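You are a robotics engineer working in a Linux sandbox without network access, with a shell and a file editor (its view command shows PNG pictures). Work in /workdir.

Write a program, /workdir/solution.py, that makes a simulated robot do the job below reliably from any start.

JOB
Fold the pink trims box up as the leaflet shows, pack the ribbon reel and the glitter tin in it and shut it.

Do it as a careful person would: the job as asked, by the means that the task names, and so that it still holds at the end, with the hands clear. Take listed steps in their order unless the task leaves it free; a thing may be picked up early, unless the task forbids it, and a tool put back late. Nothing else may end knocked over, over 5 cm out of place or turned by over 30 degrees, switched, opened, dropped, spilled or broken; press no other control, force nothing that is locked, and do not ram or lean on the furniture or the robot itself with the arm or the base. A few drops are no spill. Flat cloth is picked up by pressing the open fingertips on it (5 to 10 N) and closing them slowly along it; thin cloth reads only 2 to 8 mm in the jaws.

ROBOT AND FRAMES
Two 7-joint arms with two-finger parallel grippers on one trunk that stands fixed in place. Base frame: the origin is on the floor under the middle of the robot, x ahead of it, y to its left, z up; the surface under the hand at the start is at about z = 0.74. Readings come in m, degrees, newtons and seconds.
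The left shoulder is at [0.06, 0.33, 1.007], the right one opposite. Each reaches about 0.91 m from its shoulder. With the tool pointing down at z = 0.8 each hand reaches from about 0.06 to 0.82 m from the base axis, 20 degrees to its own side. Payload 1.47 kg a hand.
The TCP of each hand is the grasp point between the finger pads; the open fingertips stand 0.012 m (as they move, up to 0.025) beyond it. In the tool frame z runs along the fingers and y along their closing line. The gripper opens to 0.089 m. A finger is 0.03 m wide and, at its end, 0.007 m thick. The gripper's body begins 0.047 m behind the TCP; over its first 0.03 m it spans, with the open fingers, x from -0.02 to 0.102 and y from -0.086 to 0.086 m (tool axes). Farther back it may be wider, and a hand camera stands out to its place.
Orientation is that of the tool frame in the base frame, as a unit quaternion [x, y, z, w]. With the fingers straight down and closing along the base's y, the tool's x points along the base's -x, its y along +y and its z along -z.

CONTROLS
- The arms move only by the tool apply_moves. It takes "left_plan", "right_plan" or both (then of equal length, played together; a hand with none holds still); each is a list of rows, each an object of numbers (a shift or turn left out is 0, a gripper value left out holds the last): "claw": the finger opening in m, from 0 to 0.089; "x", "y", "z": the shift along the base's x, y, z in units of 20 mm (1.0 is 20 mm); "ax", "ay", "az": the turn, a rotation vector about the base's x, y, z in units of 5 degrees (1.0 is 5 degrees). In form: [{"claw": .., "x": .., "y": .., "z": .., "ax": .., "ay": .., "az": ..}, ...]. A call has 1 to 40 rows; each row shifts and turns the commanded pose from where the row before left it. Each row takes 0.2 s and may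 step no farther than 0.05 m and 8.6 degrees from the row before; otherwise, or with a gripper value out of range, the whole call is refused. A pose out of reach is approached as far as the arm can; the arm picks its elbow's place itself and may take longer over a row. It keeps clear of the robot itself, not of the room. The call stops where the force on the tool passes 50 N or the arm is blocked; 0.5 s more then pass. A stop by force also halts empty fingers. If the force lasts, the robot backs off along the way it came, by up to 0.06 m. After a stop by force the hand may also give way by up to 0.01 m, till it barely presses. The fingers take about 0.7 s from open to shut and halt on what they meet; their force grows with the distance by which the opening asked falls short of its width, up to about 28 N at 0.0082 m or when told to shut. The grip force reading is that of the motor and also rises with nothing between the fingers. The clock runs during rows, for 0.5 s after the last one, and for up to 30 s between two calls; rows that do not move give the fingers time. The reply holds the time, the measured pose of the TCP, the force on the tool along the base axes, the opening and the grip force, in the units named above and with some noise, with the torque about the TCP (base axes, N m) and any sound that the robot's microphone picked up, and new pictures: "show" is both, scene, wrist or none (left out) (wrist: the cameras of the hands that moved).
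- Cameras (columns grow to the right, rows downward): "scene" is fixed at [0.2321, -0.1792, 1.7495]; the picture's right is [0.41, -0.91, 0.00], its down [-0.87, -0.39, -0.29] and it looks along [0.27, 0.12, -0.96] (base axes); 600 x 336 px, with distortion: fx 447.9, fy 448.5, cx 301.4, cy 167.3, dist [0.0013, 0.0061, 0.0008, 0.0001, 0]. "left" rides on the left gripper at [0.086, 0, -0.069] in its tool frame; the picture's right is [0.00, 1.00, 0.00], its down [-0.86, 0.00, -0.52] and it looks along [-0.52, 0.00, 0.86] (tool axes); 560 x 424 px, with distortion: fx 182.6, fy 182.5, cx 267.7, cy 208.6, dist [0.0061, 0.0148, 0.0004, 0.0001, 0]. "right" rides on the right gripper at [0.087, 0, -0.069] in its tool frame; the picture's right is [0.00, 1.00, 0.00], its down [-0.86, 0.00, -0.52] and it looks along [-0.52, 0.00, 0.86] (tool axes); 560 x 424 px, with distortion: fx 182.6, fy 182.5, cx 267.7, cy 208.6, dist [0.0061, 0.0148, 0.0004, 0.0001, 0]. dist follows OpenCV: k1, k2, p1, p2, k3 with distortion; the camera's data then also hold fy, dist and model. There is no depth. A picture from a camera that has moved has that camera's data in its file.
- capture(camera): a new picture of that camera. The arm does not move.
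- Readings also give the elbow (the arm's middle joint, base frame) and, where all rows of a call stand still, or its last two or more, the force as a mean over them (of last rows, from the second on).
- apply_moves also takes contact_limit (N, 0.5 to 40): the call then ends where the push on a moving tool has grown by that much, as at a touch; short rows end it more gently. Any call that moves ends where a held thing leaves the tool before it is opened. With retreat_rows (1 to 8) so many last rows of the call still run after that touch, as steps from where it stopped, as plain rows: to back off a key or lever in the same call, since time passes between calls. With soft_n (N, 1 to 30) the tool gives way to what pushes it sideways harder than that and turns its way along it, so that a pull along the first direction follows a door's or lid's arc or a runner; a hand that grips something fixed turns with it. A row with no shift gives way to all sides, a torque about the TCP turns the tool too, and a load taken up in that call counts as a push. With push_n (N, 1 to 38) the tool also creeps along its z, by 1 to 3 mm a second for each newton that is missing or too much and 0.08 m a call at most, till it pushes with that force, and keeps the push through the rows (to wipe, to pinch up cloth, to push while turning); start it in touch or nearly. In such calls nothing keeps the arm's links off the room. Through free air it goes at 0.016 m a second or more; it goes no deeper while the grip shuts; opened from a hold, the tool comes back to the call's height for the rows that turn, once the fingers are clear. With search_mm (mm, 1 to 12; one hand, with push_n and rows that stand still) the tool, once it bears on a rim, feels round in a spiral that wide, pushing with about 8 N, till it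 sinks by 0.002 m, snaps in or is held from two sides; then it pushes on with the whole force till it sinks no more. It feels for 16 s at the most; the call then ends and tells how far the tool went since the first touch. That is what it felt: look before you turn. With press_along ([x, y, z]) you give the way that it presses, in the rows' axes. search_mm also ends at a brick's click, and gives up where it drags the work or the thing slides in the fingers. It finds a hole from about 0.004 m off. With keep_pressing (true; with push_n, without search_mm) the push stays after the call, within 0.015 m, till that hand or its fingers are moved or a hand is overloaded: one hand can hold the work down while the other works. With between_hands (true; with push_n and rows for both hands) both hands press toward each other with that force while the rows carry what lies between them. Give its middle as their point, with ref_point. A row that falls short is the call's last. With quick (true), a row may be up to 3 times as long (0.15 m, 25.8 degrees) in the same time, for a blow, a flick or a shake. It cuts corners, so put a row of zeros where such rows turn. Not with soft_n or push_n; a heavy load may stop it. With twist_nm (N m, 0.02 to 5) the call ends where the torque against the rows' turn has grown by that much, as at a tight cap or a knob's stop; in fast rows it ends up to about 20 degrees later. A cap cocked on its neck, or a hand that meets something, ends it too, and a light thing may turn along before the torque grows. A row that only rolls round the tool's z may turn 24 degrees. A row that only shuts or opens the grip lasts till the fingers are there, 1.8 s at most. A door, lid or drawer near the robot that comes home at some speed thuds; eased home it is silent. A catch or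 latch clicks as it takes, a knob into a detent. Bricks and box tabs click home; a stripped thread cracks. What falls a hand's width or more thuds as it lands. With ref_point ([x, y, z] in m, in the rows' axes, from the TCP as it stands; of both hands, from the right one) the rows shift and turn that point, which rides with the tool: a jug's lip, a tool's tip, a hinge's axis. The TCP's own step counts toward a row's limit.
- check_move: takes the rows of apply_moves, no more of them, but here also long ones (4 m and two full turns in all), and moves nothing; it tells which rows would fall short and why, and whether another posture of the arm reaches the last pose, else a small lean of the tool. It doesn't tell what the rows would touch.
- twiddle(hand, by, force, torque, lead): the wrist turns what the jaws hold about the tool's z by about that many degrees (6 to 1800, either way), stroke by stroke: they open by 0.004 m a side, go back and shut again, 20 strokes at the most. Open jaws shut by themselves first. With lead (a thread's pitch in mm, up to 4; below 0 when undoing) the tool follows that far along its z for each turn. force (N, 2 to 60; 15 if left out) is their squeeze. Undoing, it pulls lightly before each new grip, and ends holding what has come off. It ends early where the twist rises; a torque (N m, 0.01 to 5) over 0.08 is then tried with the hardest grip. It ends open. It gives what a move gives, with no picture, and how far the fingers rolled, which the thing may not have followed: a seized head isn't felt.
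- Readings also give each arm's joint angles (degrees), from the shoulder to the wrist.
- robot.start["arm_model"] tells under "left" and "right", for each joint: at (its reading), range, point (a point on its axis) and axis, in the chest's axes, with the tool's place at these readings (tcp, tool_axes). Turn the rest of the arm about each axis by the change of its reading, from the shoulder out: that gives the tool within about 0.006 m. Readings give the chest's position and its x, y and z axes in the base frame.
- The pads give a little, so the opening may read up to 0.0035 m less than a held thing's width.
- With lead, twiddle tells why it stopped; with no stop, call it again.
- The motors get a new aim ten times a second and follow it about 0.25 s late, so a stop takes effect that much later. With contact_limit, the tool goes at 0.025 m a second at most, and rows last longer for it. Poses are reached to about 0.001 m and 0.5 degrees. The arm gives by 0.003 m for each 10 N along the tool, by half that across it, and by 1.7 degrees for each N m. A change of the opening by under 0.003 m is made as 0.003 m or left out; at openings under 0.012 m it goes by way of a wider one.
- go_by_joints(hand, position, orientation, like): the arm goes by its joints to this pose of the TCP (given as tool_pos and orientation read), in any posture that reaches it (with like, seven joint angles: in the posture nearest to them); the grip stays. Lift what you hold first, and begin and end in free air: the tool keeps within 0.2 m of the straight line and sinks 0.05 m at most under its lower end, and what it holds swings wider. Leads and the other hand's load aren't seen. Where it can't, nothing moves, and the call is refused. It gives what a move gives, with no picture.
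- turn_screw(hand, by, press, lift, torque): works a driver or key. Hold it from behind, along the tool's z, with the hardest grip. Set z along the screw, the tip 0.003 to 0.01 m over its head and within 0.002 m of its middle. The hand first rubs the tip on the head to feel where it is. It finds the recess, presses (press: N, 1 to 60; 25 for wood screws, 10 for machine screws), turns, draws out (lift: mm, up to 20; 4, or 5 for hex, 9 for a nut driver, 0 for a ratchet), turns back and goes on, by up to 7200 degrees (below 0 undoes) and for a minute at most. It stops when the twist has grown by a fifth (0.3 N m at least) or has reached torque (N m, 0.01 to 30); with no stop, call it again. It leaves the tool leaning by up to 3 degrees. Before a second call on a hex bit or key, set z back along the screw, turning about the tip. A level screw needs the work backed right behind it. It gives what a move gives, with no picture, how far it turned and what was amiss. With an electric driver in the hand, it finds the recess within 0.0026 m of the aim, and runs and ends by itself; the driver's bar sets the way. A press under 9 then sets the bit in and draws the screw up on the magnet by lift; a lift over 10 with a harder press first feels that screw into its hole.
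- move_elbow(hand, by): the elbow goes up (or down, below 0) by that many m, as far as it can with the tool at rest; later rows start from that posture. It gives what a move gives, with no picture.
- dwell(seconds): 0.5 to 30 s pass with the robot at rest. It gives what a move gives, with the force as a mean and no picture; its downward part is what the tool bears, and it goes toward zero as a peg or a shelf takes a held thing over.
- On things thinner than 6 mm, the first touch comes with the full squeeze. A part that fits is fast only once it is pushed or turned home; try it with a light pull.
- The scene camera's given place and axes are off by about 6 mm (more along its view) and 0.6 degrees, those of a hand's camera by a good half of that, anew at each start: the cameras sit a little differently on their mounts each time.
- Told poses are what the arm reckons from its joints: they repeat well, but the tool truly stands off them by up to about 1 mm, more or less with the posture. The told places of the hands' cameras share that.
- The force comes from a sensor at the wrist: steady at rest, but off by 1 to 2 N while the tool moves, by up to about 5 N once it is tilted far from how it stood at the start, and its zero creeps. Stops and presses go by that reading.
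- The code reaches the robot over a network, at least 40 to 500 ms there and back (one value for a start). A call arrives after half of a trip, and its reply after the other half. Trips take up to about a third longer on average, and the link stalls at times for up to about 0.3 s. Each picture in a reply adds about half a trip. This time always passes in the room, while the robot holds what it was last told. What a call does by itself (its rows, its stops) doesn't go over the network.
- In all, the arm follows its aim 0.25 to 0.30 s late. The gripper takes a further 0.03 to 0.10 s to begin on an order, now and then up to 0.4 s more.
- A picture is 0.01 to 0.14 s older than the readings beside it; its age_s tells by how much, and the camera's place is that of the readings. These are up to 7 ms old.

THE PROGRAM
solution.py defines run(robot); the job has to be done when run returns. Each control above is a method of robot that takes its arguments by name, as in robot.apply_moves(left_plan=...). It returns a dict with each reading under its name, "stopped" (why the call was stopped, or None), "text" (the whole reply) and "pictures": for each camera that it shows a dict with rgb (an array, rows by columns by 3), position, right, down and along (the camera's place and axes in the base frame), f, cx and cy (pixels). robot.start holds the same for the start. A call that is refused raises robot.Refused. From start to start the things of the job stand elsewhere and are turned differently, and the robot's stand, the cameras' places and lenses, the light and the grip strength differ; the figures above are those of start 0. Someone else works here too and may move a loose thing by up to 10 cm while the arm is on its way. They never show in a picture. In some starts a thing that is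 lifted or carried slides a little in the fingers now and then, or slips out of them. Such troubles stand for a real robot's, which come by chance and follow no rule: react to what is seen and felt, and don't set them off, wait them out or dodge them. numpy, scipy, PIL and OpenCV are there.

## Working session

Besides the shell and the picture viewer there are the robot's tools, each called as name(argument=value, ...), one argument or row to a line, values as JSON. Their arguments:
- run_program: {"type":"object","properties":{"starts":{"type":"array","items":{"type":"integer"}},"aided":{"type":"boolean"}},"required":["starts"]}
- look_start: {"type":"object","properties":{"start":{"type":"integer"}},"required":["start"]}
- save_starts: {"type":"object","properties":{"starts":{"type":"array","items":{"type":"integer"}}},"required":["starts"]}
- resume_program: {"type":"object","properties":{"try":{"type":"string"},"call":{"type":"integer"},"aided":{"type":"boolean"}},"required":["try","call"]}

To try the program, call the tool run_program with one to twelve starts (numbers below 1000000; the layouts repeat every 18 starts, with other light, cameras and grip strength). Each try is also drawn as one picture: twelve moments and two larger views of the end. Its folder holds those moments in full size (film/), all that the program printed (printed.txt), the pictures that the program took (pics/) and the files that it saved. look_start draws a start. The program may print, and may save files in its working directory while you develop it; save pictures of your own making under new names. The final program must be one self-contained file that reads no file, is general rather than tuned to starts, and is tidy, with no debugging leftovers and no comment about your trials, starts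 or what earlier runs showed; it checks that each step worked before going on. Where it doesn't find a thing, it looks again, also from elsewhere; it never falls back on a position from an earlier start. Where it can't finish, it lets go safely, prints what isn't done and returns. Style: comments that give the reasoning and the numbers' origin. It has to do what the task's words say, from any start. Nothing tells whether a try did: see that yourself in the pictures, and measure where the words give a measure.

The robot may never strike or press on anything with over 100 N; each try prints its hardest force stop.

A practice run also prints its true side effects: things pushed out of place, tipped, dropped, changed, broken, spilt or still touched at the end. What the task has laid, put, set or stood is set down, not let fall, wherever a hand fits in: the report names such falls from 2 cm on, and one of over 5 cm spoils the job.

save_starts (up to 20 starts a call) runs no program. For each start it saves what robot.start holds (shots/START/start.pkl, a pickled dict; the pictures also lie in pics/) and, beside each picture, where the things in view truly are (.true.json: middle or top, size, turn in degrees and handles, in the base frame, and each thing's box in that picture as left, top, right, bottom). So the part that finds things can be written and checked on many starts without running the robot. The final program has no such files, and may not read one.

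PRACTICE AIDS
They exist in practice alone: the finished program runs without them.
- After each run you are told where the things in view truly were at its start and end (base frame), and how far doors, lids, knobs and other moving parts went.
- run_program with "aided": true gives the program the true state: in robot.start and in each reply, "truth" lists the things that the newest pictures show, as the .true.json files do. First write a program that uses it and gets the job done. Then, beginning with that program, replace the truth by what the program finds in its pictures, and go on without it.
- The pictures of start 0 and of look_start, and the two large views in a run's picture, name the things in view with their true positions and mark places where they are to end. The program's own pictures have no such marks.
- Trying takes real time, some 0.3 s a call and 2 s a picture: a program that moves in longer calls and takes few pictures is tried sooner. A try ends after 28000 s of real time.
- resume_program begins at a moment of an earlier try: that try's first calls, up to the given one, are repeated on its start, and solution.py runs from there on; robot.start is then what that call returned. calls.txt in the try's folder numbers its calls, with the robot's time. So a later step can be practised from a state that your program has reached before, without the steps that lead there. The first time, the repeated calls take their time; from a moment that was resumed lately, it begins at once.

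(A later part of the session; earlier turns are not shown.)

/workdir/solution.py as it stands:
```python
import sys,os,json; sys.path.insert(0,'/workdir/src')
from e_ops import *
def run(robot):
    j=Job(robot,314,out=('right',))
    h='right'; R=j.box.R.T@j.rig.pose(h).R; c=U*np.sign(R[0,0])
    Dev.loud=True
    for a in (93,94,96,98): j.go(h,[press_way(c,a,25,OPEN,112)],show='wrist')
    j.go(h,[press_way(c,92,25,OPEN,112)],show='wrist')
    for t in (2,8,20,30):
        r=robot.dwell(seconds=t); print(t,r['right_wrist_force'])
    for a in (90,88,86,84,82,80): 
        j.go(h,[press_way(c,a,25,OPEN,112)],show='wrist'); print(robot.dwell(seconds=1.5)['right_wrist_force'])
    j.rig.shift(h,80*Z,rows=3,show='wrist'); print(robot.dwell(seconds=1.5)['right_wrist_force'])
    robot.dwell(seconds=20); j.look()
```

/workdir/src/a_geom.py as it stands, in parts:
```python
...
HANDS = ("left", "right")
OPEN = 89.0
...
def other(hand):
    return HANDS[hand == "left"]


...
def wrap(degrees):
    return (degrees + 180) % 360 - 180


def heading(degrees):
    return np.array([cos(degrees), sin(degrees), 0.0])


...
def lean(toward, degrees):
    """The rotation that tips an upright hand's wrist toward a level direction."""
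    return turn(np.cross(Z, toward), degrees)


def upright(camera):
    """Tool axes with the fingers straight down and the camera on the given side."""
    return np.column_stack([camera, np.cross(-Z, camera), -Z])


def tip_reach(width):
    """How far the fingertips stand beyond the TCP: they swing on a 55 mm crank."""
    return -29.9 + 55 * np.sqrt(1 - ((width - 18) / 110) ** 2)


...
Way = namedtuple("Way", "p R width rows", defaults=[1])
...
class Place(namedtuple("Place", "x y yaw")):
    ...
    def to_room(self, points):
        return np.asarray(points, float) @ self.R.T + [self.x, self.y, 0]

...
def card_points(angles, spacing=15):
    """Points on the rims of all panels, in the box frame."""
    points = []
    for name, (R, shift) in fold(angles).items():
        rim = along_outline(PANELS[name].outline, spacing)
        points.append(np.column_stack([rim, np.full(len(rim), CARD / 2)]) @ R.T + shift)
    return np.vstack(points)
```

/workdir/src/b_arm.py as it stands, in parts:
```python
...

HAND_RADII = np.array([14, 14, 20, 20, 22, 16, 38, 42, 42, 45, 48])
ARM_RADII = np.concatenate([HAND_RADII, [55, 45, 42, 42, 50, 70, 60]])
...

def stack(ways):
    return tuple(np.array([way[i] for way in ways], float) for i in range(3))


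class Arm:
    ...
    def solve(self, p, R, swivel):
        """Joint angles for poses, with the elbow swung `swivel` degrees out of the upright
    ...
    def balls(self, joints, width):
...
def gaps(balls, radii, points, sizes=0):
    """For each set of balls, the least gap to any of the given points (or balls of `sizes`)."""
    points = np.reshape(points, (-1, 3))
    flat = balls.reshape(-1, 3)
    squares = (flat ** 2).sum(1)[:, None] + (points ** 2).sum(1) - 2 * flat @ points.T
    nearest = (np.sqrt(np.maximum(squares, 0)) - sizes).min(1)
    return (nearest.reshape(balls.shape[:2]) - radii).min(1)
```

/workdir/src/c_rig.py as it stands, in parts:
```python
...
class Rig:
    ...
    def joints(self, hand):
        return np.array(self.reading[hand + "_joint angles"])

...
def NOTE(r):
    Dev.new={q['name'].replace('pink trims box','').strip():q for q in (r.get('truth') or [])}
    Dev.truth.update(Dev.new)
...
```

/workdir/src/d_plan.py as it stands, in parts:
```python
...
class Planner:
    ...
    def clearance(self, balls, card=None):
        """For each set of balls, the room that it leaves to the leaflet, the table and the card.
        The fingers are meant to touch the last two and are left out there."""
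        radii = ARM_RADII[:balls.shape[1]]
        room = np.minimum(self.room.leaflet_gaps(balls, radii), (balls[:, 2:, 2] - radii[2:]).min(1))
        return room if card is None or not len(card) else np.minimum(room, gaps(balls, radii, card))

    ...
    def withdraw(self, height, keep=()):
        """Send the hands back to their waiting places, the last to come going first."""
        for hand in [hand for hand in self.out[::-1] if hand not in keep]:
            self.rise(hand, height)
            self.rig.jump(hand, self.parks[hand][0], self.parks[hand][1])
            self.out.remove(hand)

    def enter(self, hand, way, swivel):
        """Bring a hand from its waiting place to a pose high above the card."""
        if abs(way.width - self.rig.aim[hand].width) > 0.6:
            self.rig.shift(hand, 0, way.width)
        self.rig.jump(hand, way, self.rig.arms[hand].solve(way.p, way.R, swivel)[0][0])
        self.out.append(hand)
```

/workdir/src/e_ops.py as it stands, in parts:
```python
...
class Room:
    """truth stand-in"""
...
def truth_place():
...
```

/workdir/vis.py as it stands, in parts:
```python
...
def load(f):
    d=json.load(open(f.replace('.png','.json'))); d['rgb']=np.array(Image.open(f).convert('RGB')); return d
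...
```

```bash
cd /workdir; for r in 040 041 042 043 044; do echo "== $r"; tail -n +3 runs/${r}_start0/solution.py; cut -c1-190 runs/${r}_start0/printed.txt | tail -22; done
```

```text
== 040
def run(robot):
    j=Job(robot,51); j.ear(-1,-1,step=True); j.ear(-1,1,step=True); j.ear(1,-1); j.ear(1,1); j.wall(); j.roll()
    ~~~~~~~~~~~~~^^^^^^^^^^^^^^^^^^^^^^^^^^^^^^^^^^^^^^^^^^^^^^^^^^^^^^^^^
  File "/workdir/src/d_plan.py", line 132, in travel
    self.park(other(hand), card)
    ~~~~~~~~~^^^^^^^^^^^^^^^^^^^
  File "/workdir/src/d_plan.py", line 118, in park
    self.rig.jump(hand, *self.park_pose(hand))
    ~~~~~~~~~~~~~^^^^^^^^^^^^^^^^^^^^^^^^^^^^^
  File "/workdir/src/c_rig.py", line 71, in jump
    self.reading = self.robot.go_by_joints(
                   ~~~~~~~~~~~~~~~~~~~~~~~^
        hand=hand, position=[float(v) for v in (way.p + TABLE * Z) / 1000],
        ^^^^^^^^^^^^^^^^^^^^^^^^^^^^^^^^^^^^^^^^^^^^^^^^^^^^^^^^^^^^^^^^^^^
        orientation=[float(v) for v in Rotation.from_matrix(way.R).as_quat()],
        ^^^^^^^^^^^^^^^^^^^^^^^^^^^^^^^^^^^^^^^^^^^^^^^^^^^^^^^^^^^^^^^^^^^^^^
        like=[float(v) for v in joints])
        ^^^^^^^^^^^^^^^^^^^^^^^^^^^^^^^^
           ~~~~~~~~~~~~^^
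Refused: it found no way there; nothing moved
== 041
def run(robot):
    j=Job(robot,51,out=("left","right")); j.ear(-1,-1,step=True); j.ear(-1,1,step=True); j.ear(1,-1); j.ear(1,1); j.wall(); j.roll()
#134 look 452.7 -205.2 -179.4 d[ 1.  -0.3] 0.1 FW=38 IW=1 LBE=85 LFE=49 LS=52 RBE=81 RFE=49 RS=51 WT=1
#136 pinch r tip[-91.3  20.5  24.6] e[-0.   0.6  2.8] F[2.5 0.2 6.7] w3
#139 look 451.6 -214.0 -178.8 d[1.1 8.8] 0.6 FW=4 IW=1 LBE=85 LFE=50 LS=89 RBE=80 RFE=45 RS=51
#140  l tip[  -0.6 -201.8    5.1] e[ -0.8 -65.6 -71.7] F[ 0.3 -0.2  1.7] w0 :: stops so far: 1, the hardest at 50 N stopped in row 5 (left hand): the force on the tool passed its limit at 50
#141  l tip[  -0.6 -112.2   86.1] e[-0.6  0.3 -0.4] F[-0.1  0.6 -0.9] w0 FW=4 IW=1 LBE=85 LFE=50 LS=89 RBE=80 RFE=45 RS=51 :: stops so far: 1, the hardest at 50 N
#142  l tip[ -0.2 -87.2  92.3] e[-0.2  0.5 -0.1] F[-0.3  0.5 -0.8] w0 FW=4 IW=1 LBE=85 LFE=50 LS=89 RBE=80 RFE=45 RS=51 :: stops so far: 1, the hardest at 50 N
#143  l tip[ -0.1 -67.6  96.8] e[-0.1  0.8  0.1] F[-0.1  0.7 -0.7] w0 FW=4 IW=1 LBE=85 LFE=50 LS=89 RBE=80 RFE=45 RS=51 :: stops so far: 1, the hardest at 50 N
#144  l tip[ -0.1 -51.2  84.5] e[-0.1  0.8 -0.8] F[-0.3  0.6 -0.5] w0 FW=4 IW=1 LBE=85 LFE=50 LS=89 RBE=80 RFE=45 RS=51 :: stops so far: 1, the hardest at 50 N
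#145  l tip[ -0.4 -29.6  75.2] e[-0.3  0.4 -0.8] F[-0.4  0.5 -0.4] w0 FW=4 IW=1 LBE=85 LFE=50 LS=89 RBE=80 RFE=45 RS=51 :: stops so far: 1, the hardest at 50 N
#146  l tip[-0.8 -9.3 58.1] e[-0.7  0.2  0.1] F[-0.1  0.6 -0.4] w0 FW=4 IW=1 LBE=85 LFE=50 LS=89 RBE=80 RFE=45 RS=51 :: stops so far: 1, the hardest at 50 N
#147  l tip[ -0.2 -10.2  45.6] e[-0.1  0.  -0.6] F[-0.5  0.5 -0.7] w0 FW=4 IW=1 LBE=85 LFE=50 LS=89 RBE=80 RFE=45 RS=51 :: stops so far: 1, the hardest at 50 N
#148  l tip[ -0.8 -13.4  34.3] e[-0.8  0.3 -1.3] F[-0.2  0.4 -0.6] w0 FW=4 IW=1 LBE=85 LFE=50 LS=89 RBE=80 RFE=45 RS=51 :: stops so far: 1, the hardest at 50 N
#149  l tip[  0.2 -19.1  25.9] e[ 0.3  0.7 -0.4] F[-0.2  0.4 -0.6] w0 FW=4 IW=1 LBE=85 LFE=50 LS=89 RBE=80 RFE=45 RS=51 :: stops so far: 1, the hardest at 50 N
#150  l tip[ -0.2 -27.5  18.4] e[-0.2  0.4 -0.4] F[-0.2  0.2 -0.7] w0 FW=4 IW=1 LBE=85 LFE=50 LS=89 RBE=80 RFE=45 RS=51 :: stops so far: 1, the hardest at 50 N
#151  l tip[ -0.  -37.3  13. ] e[ 0.   0.2 -0.9] F[-0.4  0.2 -1.2] w0 FW=4 IW=1 LBE=85 LFE=50 LS=89 RBE=80 RFE=45 RS=51 :: stops so far: 1, the hardest at 50 N
#152  l tip[ -0.5 -43.8  12.1] e[-0.5  0.5 -0.4] F[-0.4  0.4 -0.7] w0 FW=4 IW=1 LBE=85 LFE=50 LS=89 RBE=80 RFE=45 RS=51 :: stops so far: 1, the hardest at 50 N
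#153  l tip[ -0.1 -47.2  11.6] e[-0.1  0.7 -0.7] F[-0.6  0.4 -0.9] w0 FW=4 IW=1 LBE=85 LFE=50 LS=89 RBE=80 RFE=45 RS=51 :: stops so far: 1, the hardest at 50 N
#154  l tip[ -0.2 -49.6  12.1] e[-0.1  0.3 -0.2] F[-0.5  0.6 -0.9] w0 FW=4 IW=1 LBE=85 LFE=50 LS=89 RBE=80 RFE=45 RS=51 :: stops so far: 1, the hardest at 50 N
#155  l tip[ -0.5 -51.5  11.5] e[-0.4  0.4 -0.8] F[-0.3  0.4 -1. ] w0 FW=4 IW=1 LBE=85 LFE=50 LS=89 RBE=80 RFE=45 RS=51 :: stops so far: 1, the hardest at 50 N
#156  l tip[ -0.2 -53.5  11.7] e[-0.3  0.4 -0.6] F[-0.3  0.6 -0.9] w0 FW=4 IW=1 LBE=85 LFE=50 LS=89 RBE=80 RFE=45 RS=51 :: stops so far: 1, the hardest at 50 N
#157  l tip[ -0.2 -38.2  12.5] e[-0.1  0.7  0.2] F[-0.4  1.1 -0.2] w0 FW=4 IW=1 LBE=85 LFE=50 LS=89 RBE=80 RFE=45 RS=51 :: stops so far: 1, the hardest at 50 N
#158  l tip[ -0.3 -38.8  89.8] e[-0.3  0.1 -2.5] F[-0.5  0.4 -0.6] w0 FW=4 IW=1 LBE=85 LFE=50 LS=89 RBE=80 RFE=45 RS=51 :: stops so far: 1, the hardest at 50 N
== 042
def run(robot):
    j=Job(robot,148); h='right'; w='left'
    R=lean(V,32)@upright(V)
    at=lambda u,v,z,wd,rows=1: tips_at([u,v,z],R,wd,rows)
    j.go(h,[at(-91.5,20,22,w_) for w_ in (15,30,45,60)]+[at(-91.5,20,22,60,2)],'open'); j.go(w,[j.rig.aim[w]._replace(p=j.box.from_room(j.rig.aim[w].p),R=j.box.R.T@j.rig.aim[w].R)],show='wrist')
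    j.go(h,[at(-91.5,30,90,60),at(-91.5,90,100,66),at(91.5,90,100,66),at(91.5,30,90,66),at(91.5,20,22,66,3)],'over',show='wrist')
    j.go(h,[at(91.5,20,22,w_) for w_ in (54,42,30,18)]+[at(91.5,20,22,0,3)],'pinch',show='wrist')
    j.look()
    W=roll_ways(V,40)
    for x in W[8:]:
        if not j.go(w,[x],show='wrist',contact_limit=10): return
        if np.linalg.norm(j.rig.force(w))>18: break
    j.go(w,[x._replace(p=x.p+15*V,rows=3)],show='wrist'); j.go(w,[x._replace(p=x.p+15*V+80*Z)],show='both')
#149 open r tip[-91.3  18.4  21.2] e[ 0.3 -1.6 -0.6] F[0.  0.4 0. ] w60
#150  l tip[ -2.1 -12.   62.8] e[ 0.2  0.1 -1.4] F[-1.5 -1.5  4.8] w0 FW=91 IW=13 LBE=86 LFE=115 LS=89 RBE=88 RFE=135 RS=78 WT=69
#151 over r tip[91.  17.5 21.3] e[-0.3 -2.5 -0.7] F[0.1 0.1 0.1] w66 FW=91 IW=12 LBE=86 LFE=105 LS=89 RBE=88 RFE=135 RS=78 WT=71
#152 pinch r tip[91.9 18.5 20.9] e[ 0.6 -1.6 -0.9] F[ 0.7 -0.3  0. ] w3 FW=91 IW=12 LBE=86 LFE=103 LS=86 RBE=88 RFE=94 RS=90 WT=73
#153 look 452.7 -210.0 -179.4 d[1.1 0.8] -0.1 FW=90 IW=12 LBE=86 LFE=102 LS=86 RBE=88 RFE=92 RS=90 WT=73
#154  l tip[ 1.  -9.5 44. ] e[ 1.   0.8 -2.2] F[-1.3 -0.1  3.9] w0 FW=90 IW=13 LBE=86 LFE=100 LS=92 RBE=88 RS=90 WT=91
#155  l tip[  0.6 -11.2  35.8] e[0.7 2.6 0.2] F[-1.   0.8  6. ] w0 FW=90 IW=31 LBE=86 LFE=99 LS=92 RBE=88 RS=90 WT=86
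#156  l tip[  2.4 -17.3  22.9] e[ 2.3  2.5 -3.4] F[-0.6  1.6  2.4] w0 FW=90 IW=36 LBE=86 LFE=92 LS=90 RBE=88 RS=90 WT=97
#157  l tip[  3.  -25.1  15.1] e[ 2.9  3.1 -3.7] F[0.  2.8 2.5] w0 FW=90 IW=47 LBE=86 LFE=91 LS=90 RBE=88 RS=90 WT=98
#158  l tip[  3.4 -34.9   9.3] e[ 3.4  2.6 -4.6] F[0.3 4.5 1.5] w0 FW=90 IW=61 LBE=86 LFE=90 LS=90 RBE=88 RS=90 WT=97
#159  l tip[  4.1 -39.    9.4] e[ 4.1  5.2 -3. ] F[-0.1  7.8  2.1] w0 FW=89 IW=64 LBE=86 LFE=90 LS=90 RBE=88 RS=90 WT=96
#160  l tip[  5.  -41.1   9.7] e[ 5.   6.6 -2.5] F[0.5 9.3 1.6] w0 FW=89 IW=64 LBE=86 LFE=90 LS=90 RBE=88 RS=90 WT=96
#161  l tip[  5.5 -42.3   9.4] e[ 5.5  7.3 -2.8] F[ 0.8 10.6  0.8] w0 FW=89 IW=64 LBE=86 LFE=90 LS=90 RBE=88 RS=90 WT=96
#162  l tip[  5.8 -43.2   9.6] e[ 5.8  8.4 -2.6] F[ 1.1 11.7  0.6] w0 FW=89 IW=64 LBE=86 LFE=90 LS=90 RBE=88 RS=90 WT=96
#163  l tip[  6.6 -44.4   9.4] e[ 6.6  9.1 -2.8] F[ 0.7 12.4  1.3] w0 FW=89 IW=65 LBE=86 LFE=90 LS=90 RBE=88 RS=90 WT=96
#164  l tip[  2.7 -36.8   7.6] e[ 2.7  2.2 -4.7] F[-0.6  3.5  0.5] w0 FW=89 IW=65 LBE=86 LFE=90 LS=90 RBE=88 RS=90 WT=95
#165  l tip[  2.  -38.4  86.1] e[ 2.1  0.6 -6.2] F[-0.1  0.4 -0.3] w0 FW=52 IW=36 LBE=86 LFE=85 LS=66 RBE=88 RFE=88 RS=90 WT=56
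== 043
def run(robot):
    j=Job(robot,163); h='right'; w='left'; B=j.box.R
    for i in range(14):
        j.rig.shift(w,B@[0,-2.5,0.5],rows=2,show='wrist')
        print('   holder F',j.rig.force(h)@B,j.rig.pose(h).width,truth_place())
        if np.linalg.norm(j.rig.force(w))>33 or j.rig.reading['stopped'] or 'click' in j.rig.reading['text']: break
    j.rig.shift(w,B@[0,25,0],rows=4,show='wrist'); j.rig.shift(w,B@[0,0,80],rows=4,show='both')
#168  l tip[  5.7 -45.   11.4] e[ 1.9  1.8 -0.2] F[ 3.1 15.6  0. ] w0 FW=89 IW=82 LBE=86 LFE=90 LS=89 RBE=88 RFE=90 RS=89 WT=84
   holder F [ -2.1 -14.3   1. ] 4.8 Place(x=np.float64(450.81648125005546), y=np.float64(-194.41397498140327), yaw=np.float64(-173.98617758800577))
#169  l tip[  5.9 -47.1  12. ] e[ 2.   2.1 -0. ] F[ 3.3 15.6 -0.6] w0 FW=89 IW=87 LBE=86 LFE=90 LS=89 RBE=88 RFE=90 RS=88 WT=80 tilt1
   holder F [ -2.3 -14.8   1. ] 5.3 Place(x=np.float64(450.9894093323178), y=np.float64(-193.56907116730494), yaw=np.float64(-173.6273381176318))
#170  l tip[  5.6 -48.5  12.2] e[ 1.6  3.1 -0.2] F[ 3.5 15.8 -0.8] w0 FW=89 IW=92 LBE=86 LFE=90 LS=89 RBE=88 RFE=90 RS=88 WT=77 tilt1
   holder F [ -2.9 -15.    0.8] 5.3 Place(x=np.float64(451.1005945751341), y=np.float64(-193.28692236672003), yaw=np.float64(-173.5265265731417))
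#171  l tip[  6.4 -51.1  12.3] e[ 2.4  3.  -0.5] F[ 3.5 16.3 -0.6] w0 FW=89 IW=97 LBE=86 LFE=90 LS=89 RBE=88 RFE=90 RS=88 WT=74 tilt1
   holder F [ -3.1 -15.6   0.9] 5.3 Place(x=np.float64(450.9403468732679), y=np.float64(-192.02011414243321), yaw=np.float64(-173.01614337686726))
#172  l tip[  6.3 -53.2  12.5] e[ 2.2  3.3 -0.7] F[ 3.5 16.5 -1. ] w0 FW=89 IW=102 LBE=86 LFE=90 LS=88 RBE=88 RFE=90 RS=88 WT=72 tilt1
   holder F [ -3.6 -15.9   0.7] 5.5 Place(x=np.float64(451.41893478564873), y=np.float64(-192.01405778278618), yaw=np.float64(-173.17550195329173))
#173  l tip[  6.2 -56.1  12.8] e[ 2.1  2.8 -0.8] F[ 3.3 16.1 -0.7] w0 FW=90 IW=108 LBE=86 LFE=90 LS=88 RBE=88 RFE=90 RS=88 WT=70 tilt1
   holder F [ -3.3 -15.7   1.3] 5.5 Place(x=np.float64(451.5144156847395), y=np.float64(-192.0197909135661), yaw=np.float64(-173.0245568480403))
#174  l tip[  6.3 -58.3  13.5] e[ 2.2  3.  -0.5] F[ 3.6 17.2 -0.7] w0 BW=1 FW=90 IW=108 LBE=86 LFE=90 LS=88 RBE=87 RFE=90 RS=88 WT=72 tilt1
   holder F [ -3.4 -16.5   1.1] 5.3 Place(x=np.float64(451.41893478564873), y=np.float64(-192.01405778278618), yaw=np.float64(-173.17550195329173))
#175  l tip[  7.3 -59.4  13.6] e[ 3.1  4.2 -0.8] F[ 4.5 18.5 -0.7] w0 BW=1 FW=90 IW=108 LBE=86 LFE=90 LS=88 RBE=87 RFE=90 RS=88 WT=72 tilt1
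   holder F [ -4.1 -17.4   0.7] 5.5 Place(x=np.float64(450.9914338099839), y=np.float64(-190.60302229715208), yaw=np.float64(-172.72361019862947))
#176  l tip[  7.8 -60.8  14.4] e[ 3.5  5.2 -0.4] F[ 4.8 19.3 -1.1] w0 BW=1 FW=90 IW=108 LBE=86 LFE=90 LS=88 RBE=87 RFE=90 RS=88 WT=73 tilt1
   holder F [ -4.5 -18.7   1.1] 5.8999999999999995 Place(x=np.float64(451.1958033844905), y=np.float64(-188.91878747842193), yaw=np.float64(-172.00810969303527))
#177  l tip[  8.4 -62.1  15.2] e[ 4.   6.3 -0. ] F[ 5.6 20.4 -0.7] w0 BW=1 FW=90 IW=107 LBE=86 LFE=90 LS=88 RBE=87 RFE=90 RS=88 WT=73 tilt2
   holder F [ -5.  -19.7   0.8] 6.4 Place(x=np.float64(451.4508412037661), y=np.float64(-187.50364480780664), yaw=np.float64(-171.51929220813508))
#178  l tip[  1.7 -48.5  12. ] e[-2.6 -4.8 -3.2] F[ 0.3  8.2 -1.1] w0 FW=90 IW=106 LBE=86 LFE=90 LS=88 RBE=87 RFE=90 RS=89 WT=74 tilt1
#179  l tip[ -0.4 -53.2  91.1] e[-4.7 -9.2 -4.2] F[-0.3  0.2 -0.7] w0 BW=1 FW=90 IW=103 LBE=85 LFE=90 LS=88 RBE=87 RFE=90 RLW=1 RS=90 WT=76 tilt1
== 044
def run(robot):
    j=Job(robot,179); h='right'; w='left'; B=j.box.R
    j.rig.shift(h,0,width=40,rows=4); j.rig.shift(h,B@[0,60,100]); j.look()
    R=upright(U)
    j.go(w,[tips_at([0,-68,100],R,40)]); j.look()
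    j.go(w,[tips_at([0,-68,16],R,40)],show='wrist')
    j.go(w,[tips_at([0,-68,16],R,20,3),tips_at([0,-68,16],R,10,2)._replace(width=0),tips_at([0,-68,16],R,10,4)._replace(width=0)],show='wrist')
    print({k:v for k,v in Dev.truth['inner wall'].items()},Dev.truth['wall top'],Dev.truth['front wall'])
    j.go(w,[tips_at([0,-68,16],R,30,4)],show='wrist'); j.go(w,[tips_at([0,-68,80],R,30),tips_at([0,-68,80],R,0,4)],show='wrist')
    j.go(w,[tips_at([0,-66,62],R,0)],show='wrist')
    for z in (56,53,50,47): j.go(w,[tips_at([0,-66,z],R,0,2)],show='wrist')
    j.go(w,[tips_at([0,-66,100],R,0)],show='wrist')
    print({k:v for k,v in Dev.truth['inner wall'].items()},Dev.truth['wall top'],Dev.truth['front wall'])
#182 look 453.7 -209.4 -179.5 d[-0.1 -0.1] -0.1 FW=90 IW=103 LBE=85 LS=88 RBE=87 RLW=1 RS=89 WT=76
#184 look 453.7 -209.4 -179.5 d[0. 0.] 0.0 FW=90 IW=103 LBE=85 LS=88 RBE=87 RLW=1 RS=89 WT=76
#185  l tip[ -1.2 -67.2  16.7] e[-1.2  0.8  0.7] F[-0.6  0.8 -0.4] w40 FW=90 IW=103 LBE=85 LS=88 RBE=87 RFE=90 RLW=1 RS=89 WT=76
#186  l tip[ -0.8 -67.5  16.6] e[-0.8  0.5  0.5] F[-0.6  0.4 -0.5] w9 FW=90 IW=103 LBE=85 LS=89 RBE=87 RFE=90 RLW=1 RS=89 WT=77
{'name': 'pink trims box inner wall', 'centre': [0.453, -0.146, 0.77], 'handles': [[0.453, -0.146, 0.752]], 'moves': 'turns', 'axis': [1.0, 0.01, 0.0], 'pivot': [0.453, -0.146, 0.796], 'now'
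#187  l tip[ -0.8 -67.5  16.8] e[-0.8  0.5  0.7] F[-0.4  0.4 -0.4] w30 FW=90 IW=102 LBE=85 LS=89 RBE=87 RFE=90 RLW=1 RS=89 WT=77
#188  l tip[ -0.4 -67.3  80.6] e[-0.4  0.7  0.6] F[-0.1  0.3 -0.7] w0 FW=90 IW=102 LBE=85 LS=89 RBE=87 RFE=90 RLW=1 RS=89 WT=77
#189  l tip[ -0.4 -65.5  63. ] e[-0.3  0.4  1. ] F[-0.6  0.5 -0.5] w0 FW=90 IW=102 LBE=85 LS=89 RBE=87 RFE=90 RLW=1 RS=89 WT=77
#190  l tip[ -0.3 -65.2  56.7] e[-0.3  0.8  0.7] F[-0.3  0.7  0.4] w0 FW=90 IW=102 LBE=85 LS=89 RBE=87 RFE=90 RLW=1 RS=89 WT=78
#191  l tip[ -0.2 -65.   56.2] e[-0.2  0.9  3.2] F[ 0.8 -1.3  3.9] w0 FW=90 IW=99 LBE=85 LS=89 RBE=87 RFE=90 RLW=1 RS=89 WT=80
#192  l tip[ -0.4 -64.2  56. ] e[-0.3  1.7  6. ] F[ 1.4 -1.5  8.3] w0 FW=90 IW=99 LBE=85 LS=89 RBE=87 RFE=91 RLW=1 RS=89 WT=80 :: heard: click, click
#193  l tip[ -0.4 -64.1  55.9] e[-0.4  1.8  8.9] F[ 3.7 -3.1 12. ] w0 FW=90 IW=99 LBE=85 LS=89 RBE=87 RFE=91 RLW=1 RS=89 WT=80
#194  l tip[  0.3 -65.7 100.2] e[0.3 0.2 0.2] F[-0.2  0.3 -0.8] w0 FW=90 IW=99 LBE=85 LS=89 RBE=87 RLW=1 RS=89 WT=80
{'name': 'pink trims box inner wall', 'centre': [0.453, -0.147, 0.77], 'handles': [[0.453, -0.147, 0.751]], 'moves': 'turns', 'axis': [1.0, 0.01, 0.0], 'pivot': [0.453, -0.146, 0.796], 'now'
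```

```bash
cd /workdir; df -h . | tail -1; du -sh runs; cat tmp/t3.py | head -30; python3 - <<'E'
import pickle,json
for i in range(18):
    s=pickle.load(open(f'shots/{i}/start.pkl','rb'))
    T={}
    for c in ('scene','left','right'):
        for q in json.load(open(f'shots/{i}/pics/000_{c}.true.json'))['things']: T[q['name']]=q
    L=T.get('trims box leaflet'); b=T['pink trims box']
    print(i,s['chest position'],b['foot_top_z'],L and (L['centre'],L['size'],L['yaw']),s['left_tool_pos'],s['right_tool_pos'],[n for n in T if 'trims box' not in n])
print(s.keys()); print(s['pictures']['left'].keys()); print(s['text'][:1500])
E
```

```text
/dev/vda        252G  1.8G   80G   3% /
388M	runs
import sys; sys.path.insert(0,'/workdir/src')
from e_ops import *
import pickle,json
class RB: pass
def mk(n):
    rb=RB(); rb.start=pickle.load(open('/workdir/shots/%d/start.pkl'%n,'rb'))
    rig=Rig(rb)
    q=[q for q in json.load(open('/workdir/shots/%d/pics/000_scene.true.json'%n))['things'] if 'leaflet' in q['name']][0]
    return rig,Planner(rig,Room(q))
if __name__=='__main__':
    rig,P=mk(0)
    box=Place(455,-206,180)
    ang={'left side':65,'right side':65,**{f'{a} {b} ear':88 for a in('left','right') for b in('front','back')}}
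    card=card_points({**ang,'front wall':90}); card=card[card[:,2]>12]
    stands=holding_poses([(0,v,3) for v in (30,50)])
    p,R,w=stack(stands); pr,Rr=box.to_room(p),box.R@R
    hb=hand_balls(pr,Rr,w)
    g=np.sqrt(((hb[:,:,None]-box.to_room(card))**2).sum(-1)).min(-1)-HAND_RADII
    j,e=rig.arms['right'].solve(pr,Rr,0)
    for i in range(len(p)):
        if R[i,1,2]<-0.5 and abs(R[i,0,2])<0.1 and (abs(R[i,0,0])>0.99 or abs(R[i,0,0])<0.01): print((p[i]+25*R[i,:,2]).round(),(R[i,:,2]*100).round(),(R[i,:,0]*100).round(),g[i].round(),(hb[i,2:,2]-HAND_RADII[2:]).min().round(),j[i].round(),e[i].round())
0 [-0.0001, -0.0, 1.0071] [0.74, 0.743] ([0.807, -0.179, 0.873], [0.42, 0.193, 0.265], -92.0) [0.4467, 0.1226, 1.0475] [0.5566, -0.3613, 0.989] ['ribbon reel', 'glitter tin', 'ribbon board']
1 [0.0, -0.0001, 1.0069] [0.74, 0.743] None [0.4279, 0.1767, 1.0447] [0.4096, -0.2159, 1.043] ['ribbon reel', 'glitter tin', 'ribbon board']
2 [0.0001, -0.0001, 1.0069] [0.74, 0.743] None [0.5211, 0.1988, 0.989] [0.3959, -0.2379, 1.058] ['ribbon reel', 'glitter tin', 'ribbon board']
3 [0.0, -0.0001, 1.0069] [0.74, 0.743] None [0.4035, 0.2267, 1.0782] [0.4363, -0.1539, 1.0221] ['ribbon reel', 'glitter tin', 'ribbon board']
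4 [-0.0, 0.0001, 1.007] [0.74, 0.743] None [0.4613, 0.0372, 1.017] [0.3814, -0.2625, 1.0829] ['ribbon reel', 'glitter tin', 'ribbon board']
5 [0.0001, 0.0, 1.007] [0.74, 0.743] None [0.4037, 0.2276, 1.0294] [0.5353, -0.2048, 0.9767] ['ribbon reel', 'glitter tin', 'ribbon board']
6 [0.0002, 0.0001, 1.0069] [0.74, 0.743] None [0.4699, 0.2546, 0.9824] [0.3769, -0.1059, 1.0818] ['ribbon reel', 'glitter tin', 'ribbon board']
7 [0.0, 0.0, 1.0069] [0.74, 0.743] None [0.4384, 0.1486, 1.0151] [0.4158, -0.2033, 1.0497] ['ribbon reel', 'glitter tin', 'ribbon board']
8 [-0.0, -0.0, 1.0069] [0.74, 0.743] None [0.4266, 0.1791, 1.0554] [0.3771, -0.1058, 1.078] ['ribbon reel', 'glitter tin', 'ribbon board']
9 [0.0, 0.0, 1.007] [0.74, 0.743] None [0.4519, 0.0997, 1.0477] [0.487, -0.3036, 0.982] ['ribbon reel', 'glitter tin', 'ribbon board']
10 [-0.0, 0.0, 1.007] [0.74, 0.743] None [0.4529, 0.0947, 1.0485] [0.4324, -0.2443, 1.0413] ['ribbon reel', 'glitter tin', 'ribbon board']
11 [0.0001, -0.0, 1.0069] [0.74, 0.743] None [0.4728, 0.2489, 1.0203] [0.4414, -0.1396, 0.9867] ['ribbon reel', 'glitter tin', 'ribbon board']
12 [0.0, -0.0001, 1.0069] [0.74, 0.743] ([0.712, -0.208, 0.873], [0.42, 0.193, 0.265], -104.0) [0.4117, 0.2116, 1.0791] [0.4374, -0.1515, 1.038] ['ribbon reel', 'glitter tin', 'ribbon board']
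13 [-0.0001, -0.0, 1.0069] [0.74, 0.743] None [0.437, 0.1546, 1.0495] [0.3779, -0.2676, 1.0839] ['ribbon reel', 'glitter tin', 'ribbon board']
14 [-0.0001, 0.0, 1.007] [0.74, 0.743] None [0.4437, 0.1321, 1.0344] [0.5344, -0.2896, 0.9784] ['ribbon reel', 'glitter tin', 'ribbon board']
15 [-0.0, -0.0002, 1.0072] [0.74, 0.743] None [0.4479, 0.1184, 0.9875] [0.4137, -0.2071, 1.0497] ['ribbon reel', 'glitter tin', 'ribbon board']
16 [-0.0002, 0.0, 1.007] [0.74, 0.743] None [0.4546, 0.0866, 1.016] [0.4563, -0.366, 1.025] ['ribbon reel', 'glitter tin', 'ribbon board']
17 [0.0001, -0.0, 1.007] [0.74, 0.743] ([0.72, -0.001, 0.873], [0.42, 0.193, 0.265], -75.0) [0.4589, 0.2549, 1.0058] [0.4542, -0.0897, 0.9791] ['ribbon reel', 'glitter tin', 'ribbon board']
dict_keys(['stopped', 'text', 'time', 'left_tool_pos', 'left_orientation', 'left_wrist_force', 'left_wrist_torque', 'left_width', 'left_finger_force', 'left_joint angles', 'left_elbow', 'right_tool_pos', 'right_orientation', 'right_wrist_force', 'right_wrist_torque', 'right_width', 'right_finger_force', 'right_joint angles', 'right_elbow', 'chest position', 'chest axes', 'pictures', 'arm_model'])
dict_keys(['position', 'right', 'down', 'along', 'f', 'cx', 'cy', 'fy', 'dist', 'model', 'age_s', 'rgb'])
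time: 0.0
left_tool_pos: [0.4589, 0.2549, 1.0058]
left_orientation: [0.001, 1.0, 0.0, 0.0]
left_wrist_force: [0.0, 0.0, 0.0]
left_wrist_torque: [0.0, 0.0, 0.0]
left_width: 0.0888
left_finger_force: 0.0
left_joint angles: [36.1, -14.8, -23.0, 124.6, -6.1, 69.1, -164.2]
left_elbow: [0.049, 0.3631, 1.303]
right_tool_pos: [0.4542, -0.0897, 0.9791]
right_orientation: [0.0, 1.0, 0.0, 0.0]
right_wrist_force: [0.0, 0.0, 0.0]
right_wrist_torque: [0.0, 0.0, 0.0]
right_width: 0.0888
right_finger_force: 0.2
right_joint angles: [25.4, -2.0, 5.8, 117.2, 0.2, 64.8, -148.8]
right_elbow: [0.0961, -0.3069, 1.302]
chest position: [0.0001, -0.0, 1.007]
chest axes: [[1.0, 0.0004, 0.0], [-0.0004, 1.0, 0.0], [0.0, 0.0, 1.0]]
```

```bash
cd /workdir; mkdir -p old; cp -r src old/src_v1; python3 - <<'E'
s=open('src/b_arm.py').read()
a=s.index("HAND_RADII = "); b=s.index("def stack(")
new='''HAND_RADII = np.array([14, 14, 16, 16, 18, 18, 20, 20, 22, 16, 38, 42, 42, 45, 48])
ARM_RADII = np.concatenate([HAND_RADII, [55, 45, 42, 42, 50, 70, 60]])
FINGER_BALLS = 6
CAMERA_MOUNT = np.array([86.0, 0, -69])


def hand_balls(p, R, width):
    """Centres of the balls that cover a hand (fingers, knuckles, camera, bracket, body and
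    wrist) for any number of poses."""
    p, R, width = np.reshape(p, (-1, 3)), np.reshape(R, (-1, 3, 3)), np.ravel(width)
    local = np.zeros((len(p), len(HAND_RADII), 3))
    local[:, :6, 1] = (width[:, None] / 2 + [2, 2, 4, 4, 8, 8]) * np.tile([1, -1], 3)
    local[:, :6, 2] = tip_reach(width)[:, None] - [16, 16, 37, 37, 58, 58]
    local[:, 6:8, 1] = np.outer(25 + 0.46 * width, [1, -1])
    local[:, 6:8, 2] = -58
    local[:, 8:] = [CAMERA_MOUNT, (55, 0, -100), (0, 0, -80), (0, 0, -115), (0, 0, -155),
                    (0, 0, -200), (0, 0, -247)]
    return p[:, None] + local @ R.transpose(0, 2, 1)


'''
open('src/b_arm.py','w').write(s[:a]+new+s[b:])
E
cat > solution.py <<'E'
import sys,os,json,pickle,time; sys.path.insert(0,'/workdir/src')
from e_ops import *
def view_way(target,az,tilt,H=300):
    R=lean(heading(az),tilt)@upright(heading(az))
    return Way(np.array([target[0],target[1],H])+heading(az)*H*np.tan(np.radians(15+tilt))-R@CAMERA_MOUNT,R,OPEN)
def run(robot):
    t0=time.time()
    rig=Rig(robot); data=[]
    class R0:
        def leaflet_gaps(s,b,r): return np.full(len(b),99.)
    P=Planner(rig,R0())
    P.withdraw(150)
    def cap(c):
        r=robot.capture(camera=c); NOTE(r); p=dict(r['pictures'][c]); p['png']=cv2.imencode('.png',p.pop('rgb'))[1]
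        data.append(dict(cam=c,pic=p,truth=r.get('truth'),joints={h:rig.joints(h) for h in HANDS}))
    cap('scene'); box=truth_place(); t=box.to_room([0,60,0])
    far=box.to_room(card_points({}))[:,0].max()
    P.room=Room(dict(centre=[(far+96)/1000,t[1]/1000],yaw=-90))
    for h in HANDS:
        C=[]
        for az,tilt in product(range(0,360,30),(0,15,30)):
            w=view_way(t,az,tilt); j,e=rig.arms[h].solve(w.p,w.R,0)
            b=rig.arms[h].balls(j,OPEN)
            C.append((min(25,e[0],P.clearance(b)[0],gaps(b,ARM_RADII,rig.balls(other(h)),ARM_RADII)[0]-30)-0.3*tilt,az,tilt,w))
        used=[]
        for k in range(3):
            sc,az,tilt,w=max((c for c in C if all(abs(wrap(c[1]-u))>=60 for u in used)),key=lambda c:c[0]+0.05*min([abs(wrap(c[1]-u)) for u in used]+[120]))
            used.append(az); print(h,az,tilt,round(sc))
            if sc<-5: continue
            try: P.enter(h,w,0); cap(h); P.withdraw(100)
            except robot.Refused as e: print('refused',e)
    pickle.dump(dict(views=data,start={k:v for k,v in robot.start.items() if k!='pictures'}),open('data.pkl','wb'))
    print('real',time.time()-t0,os.getcwd())
E
```

```text
(no output)
```

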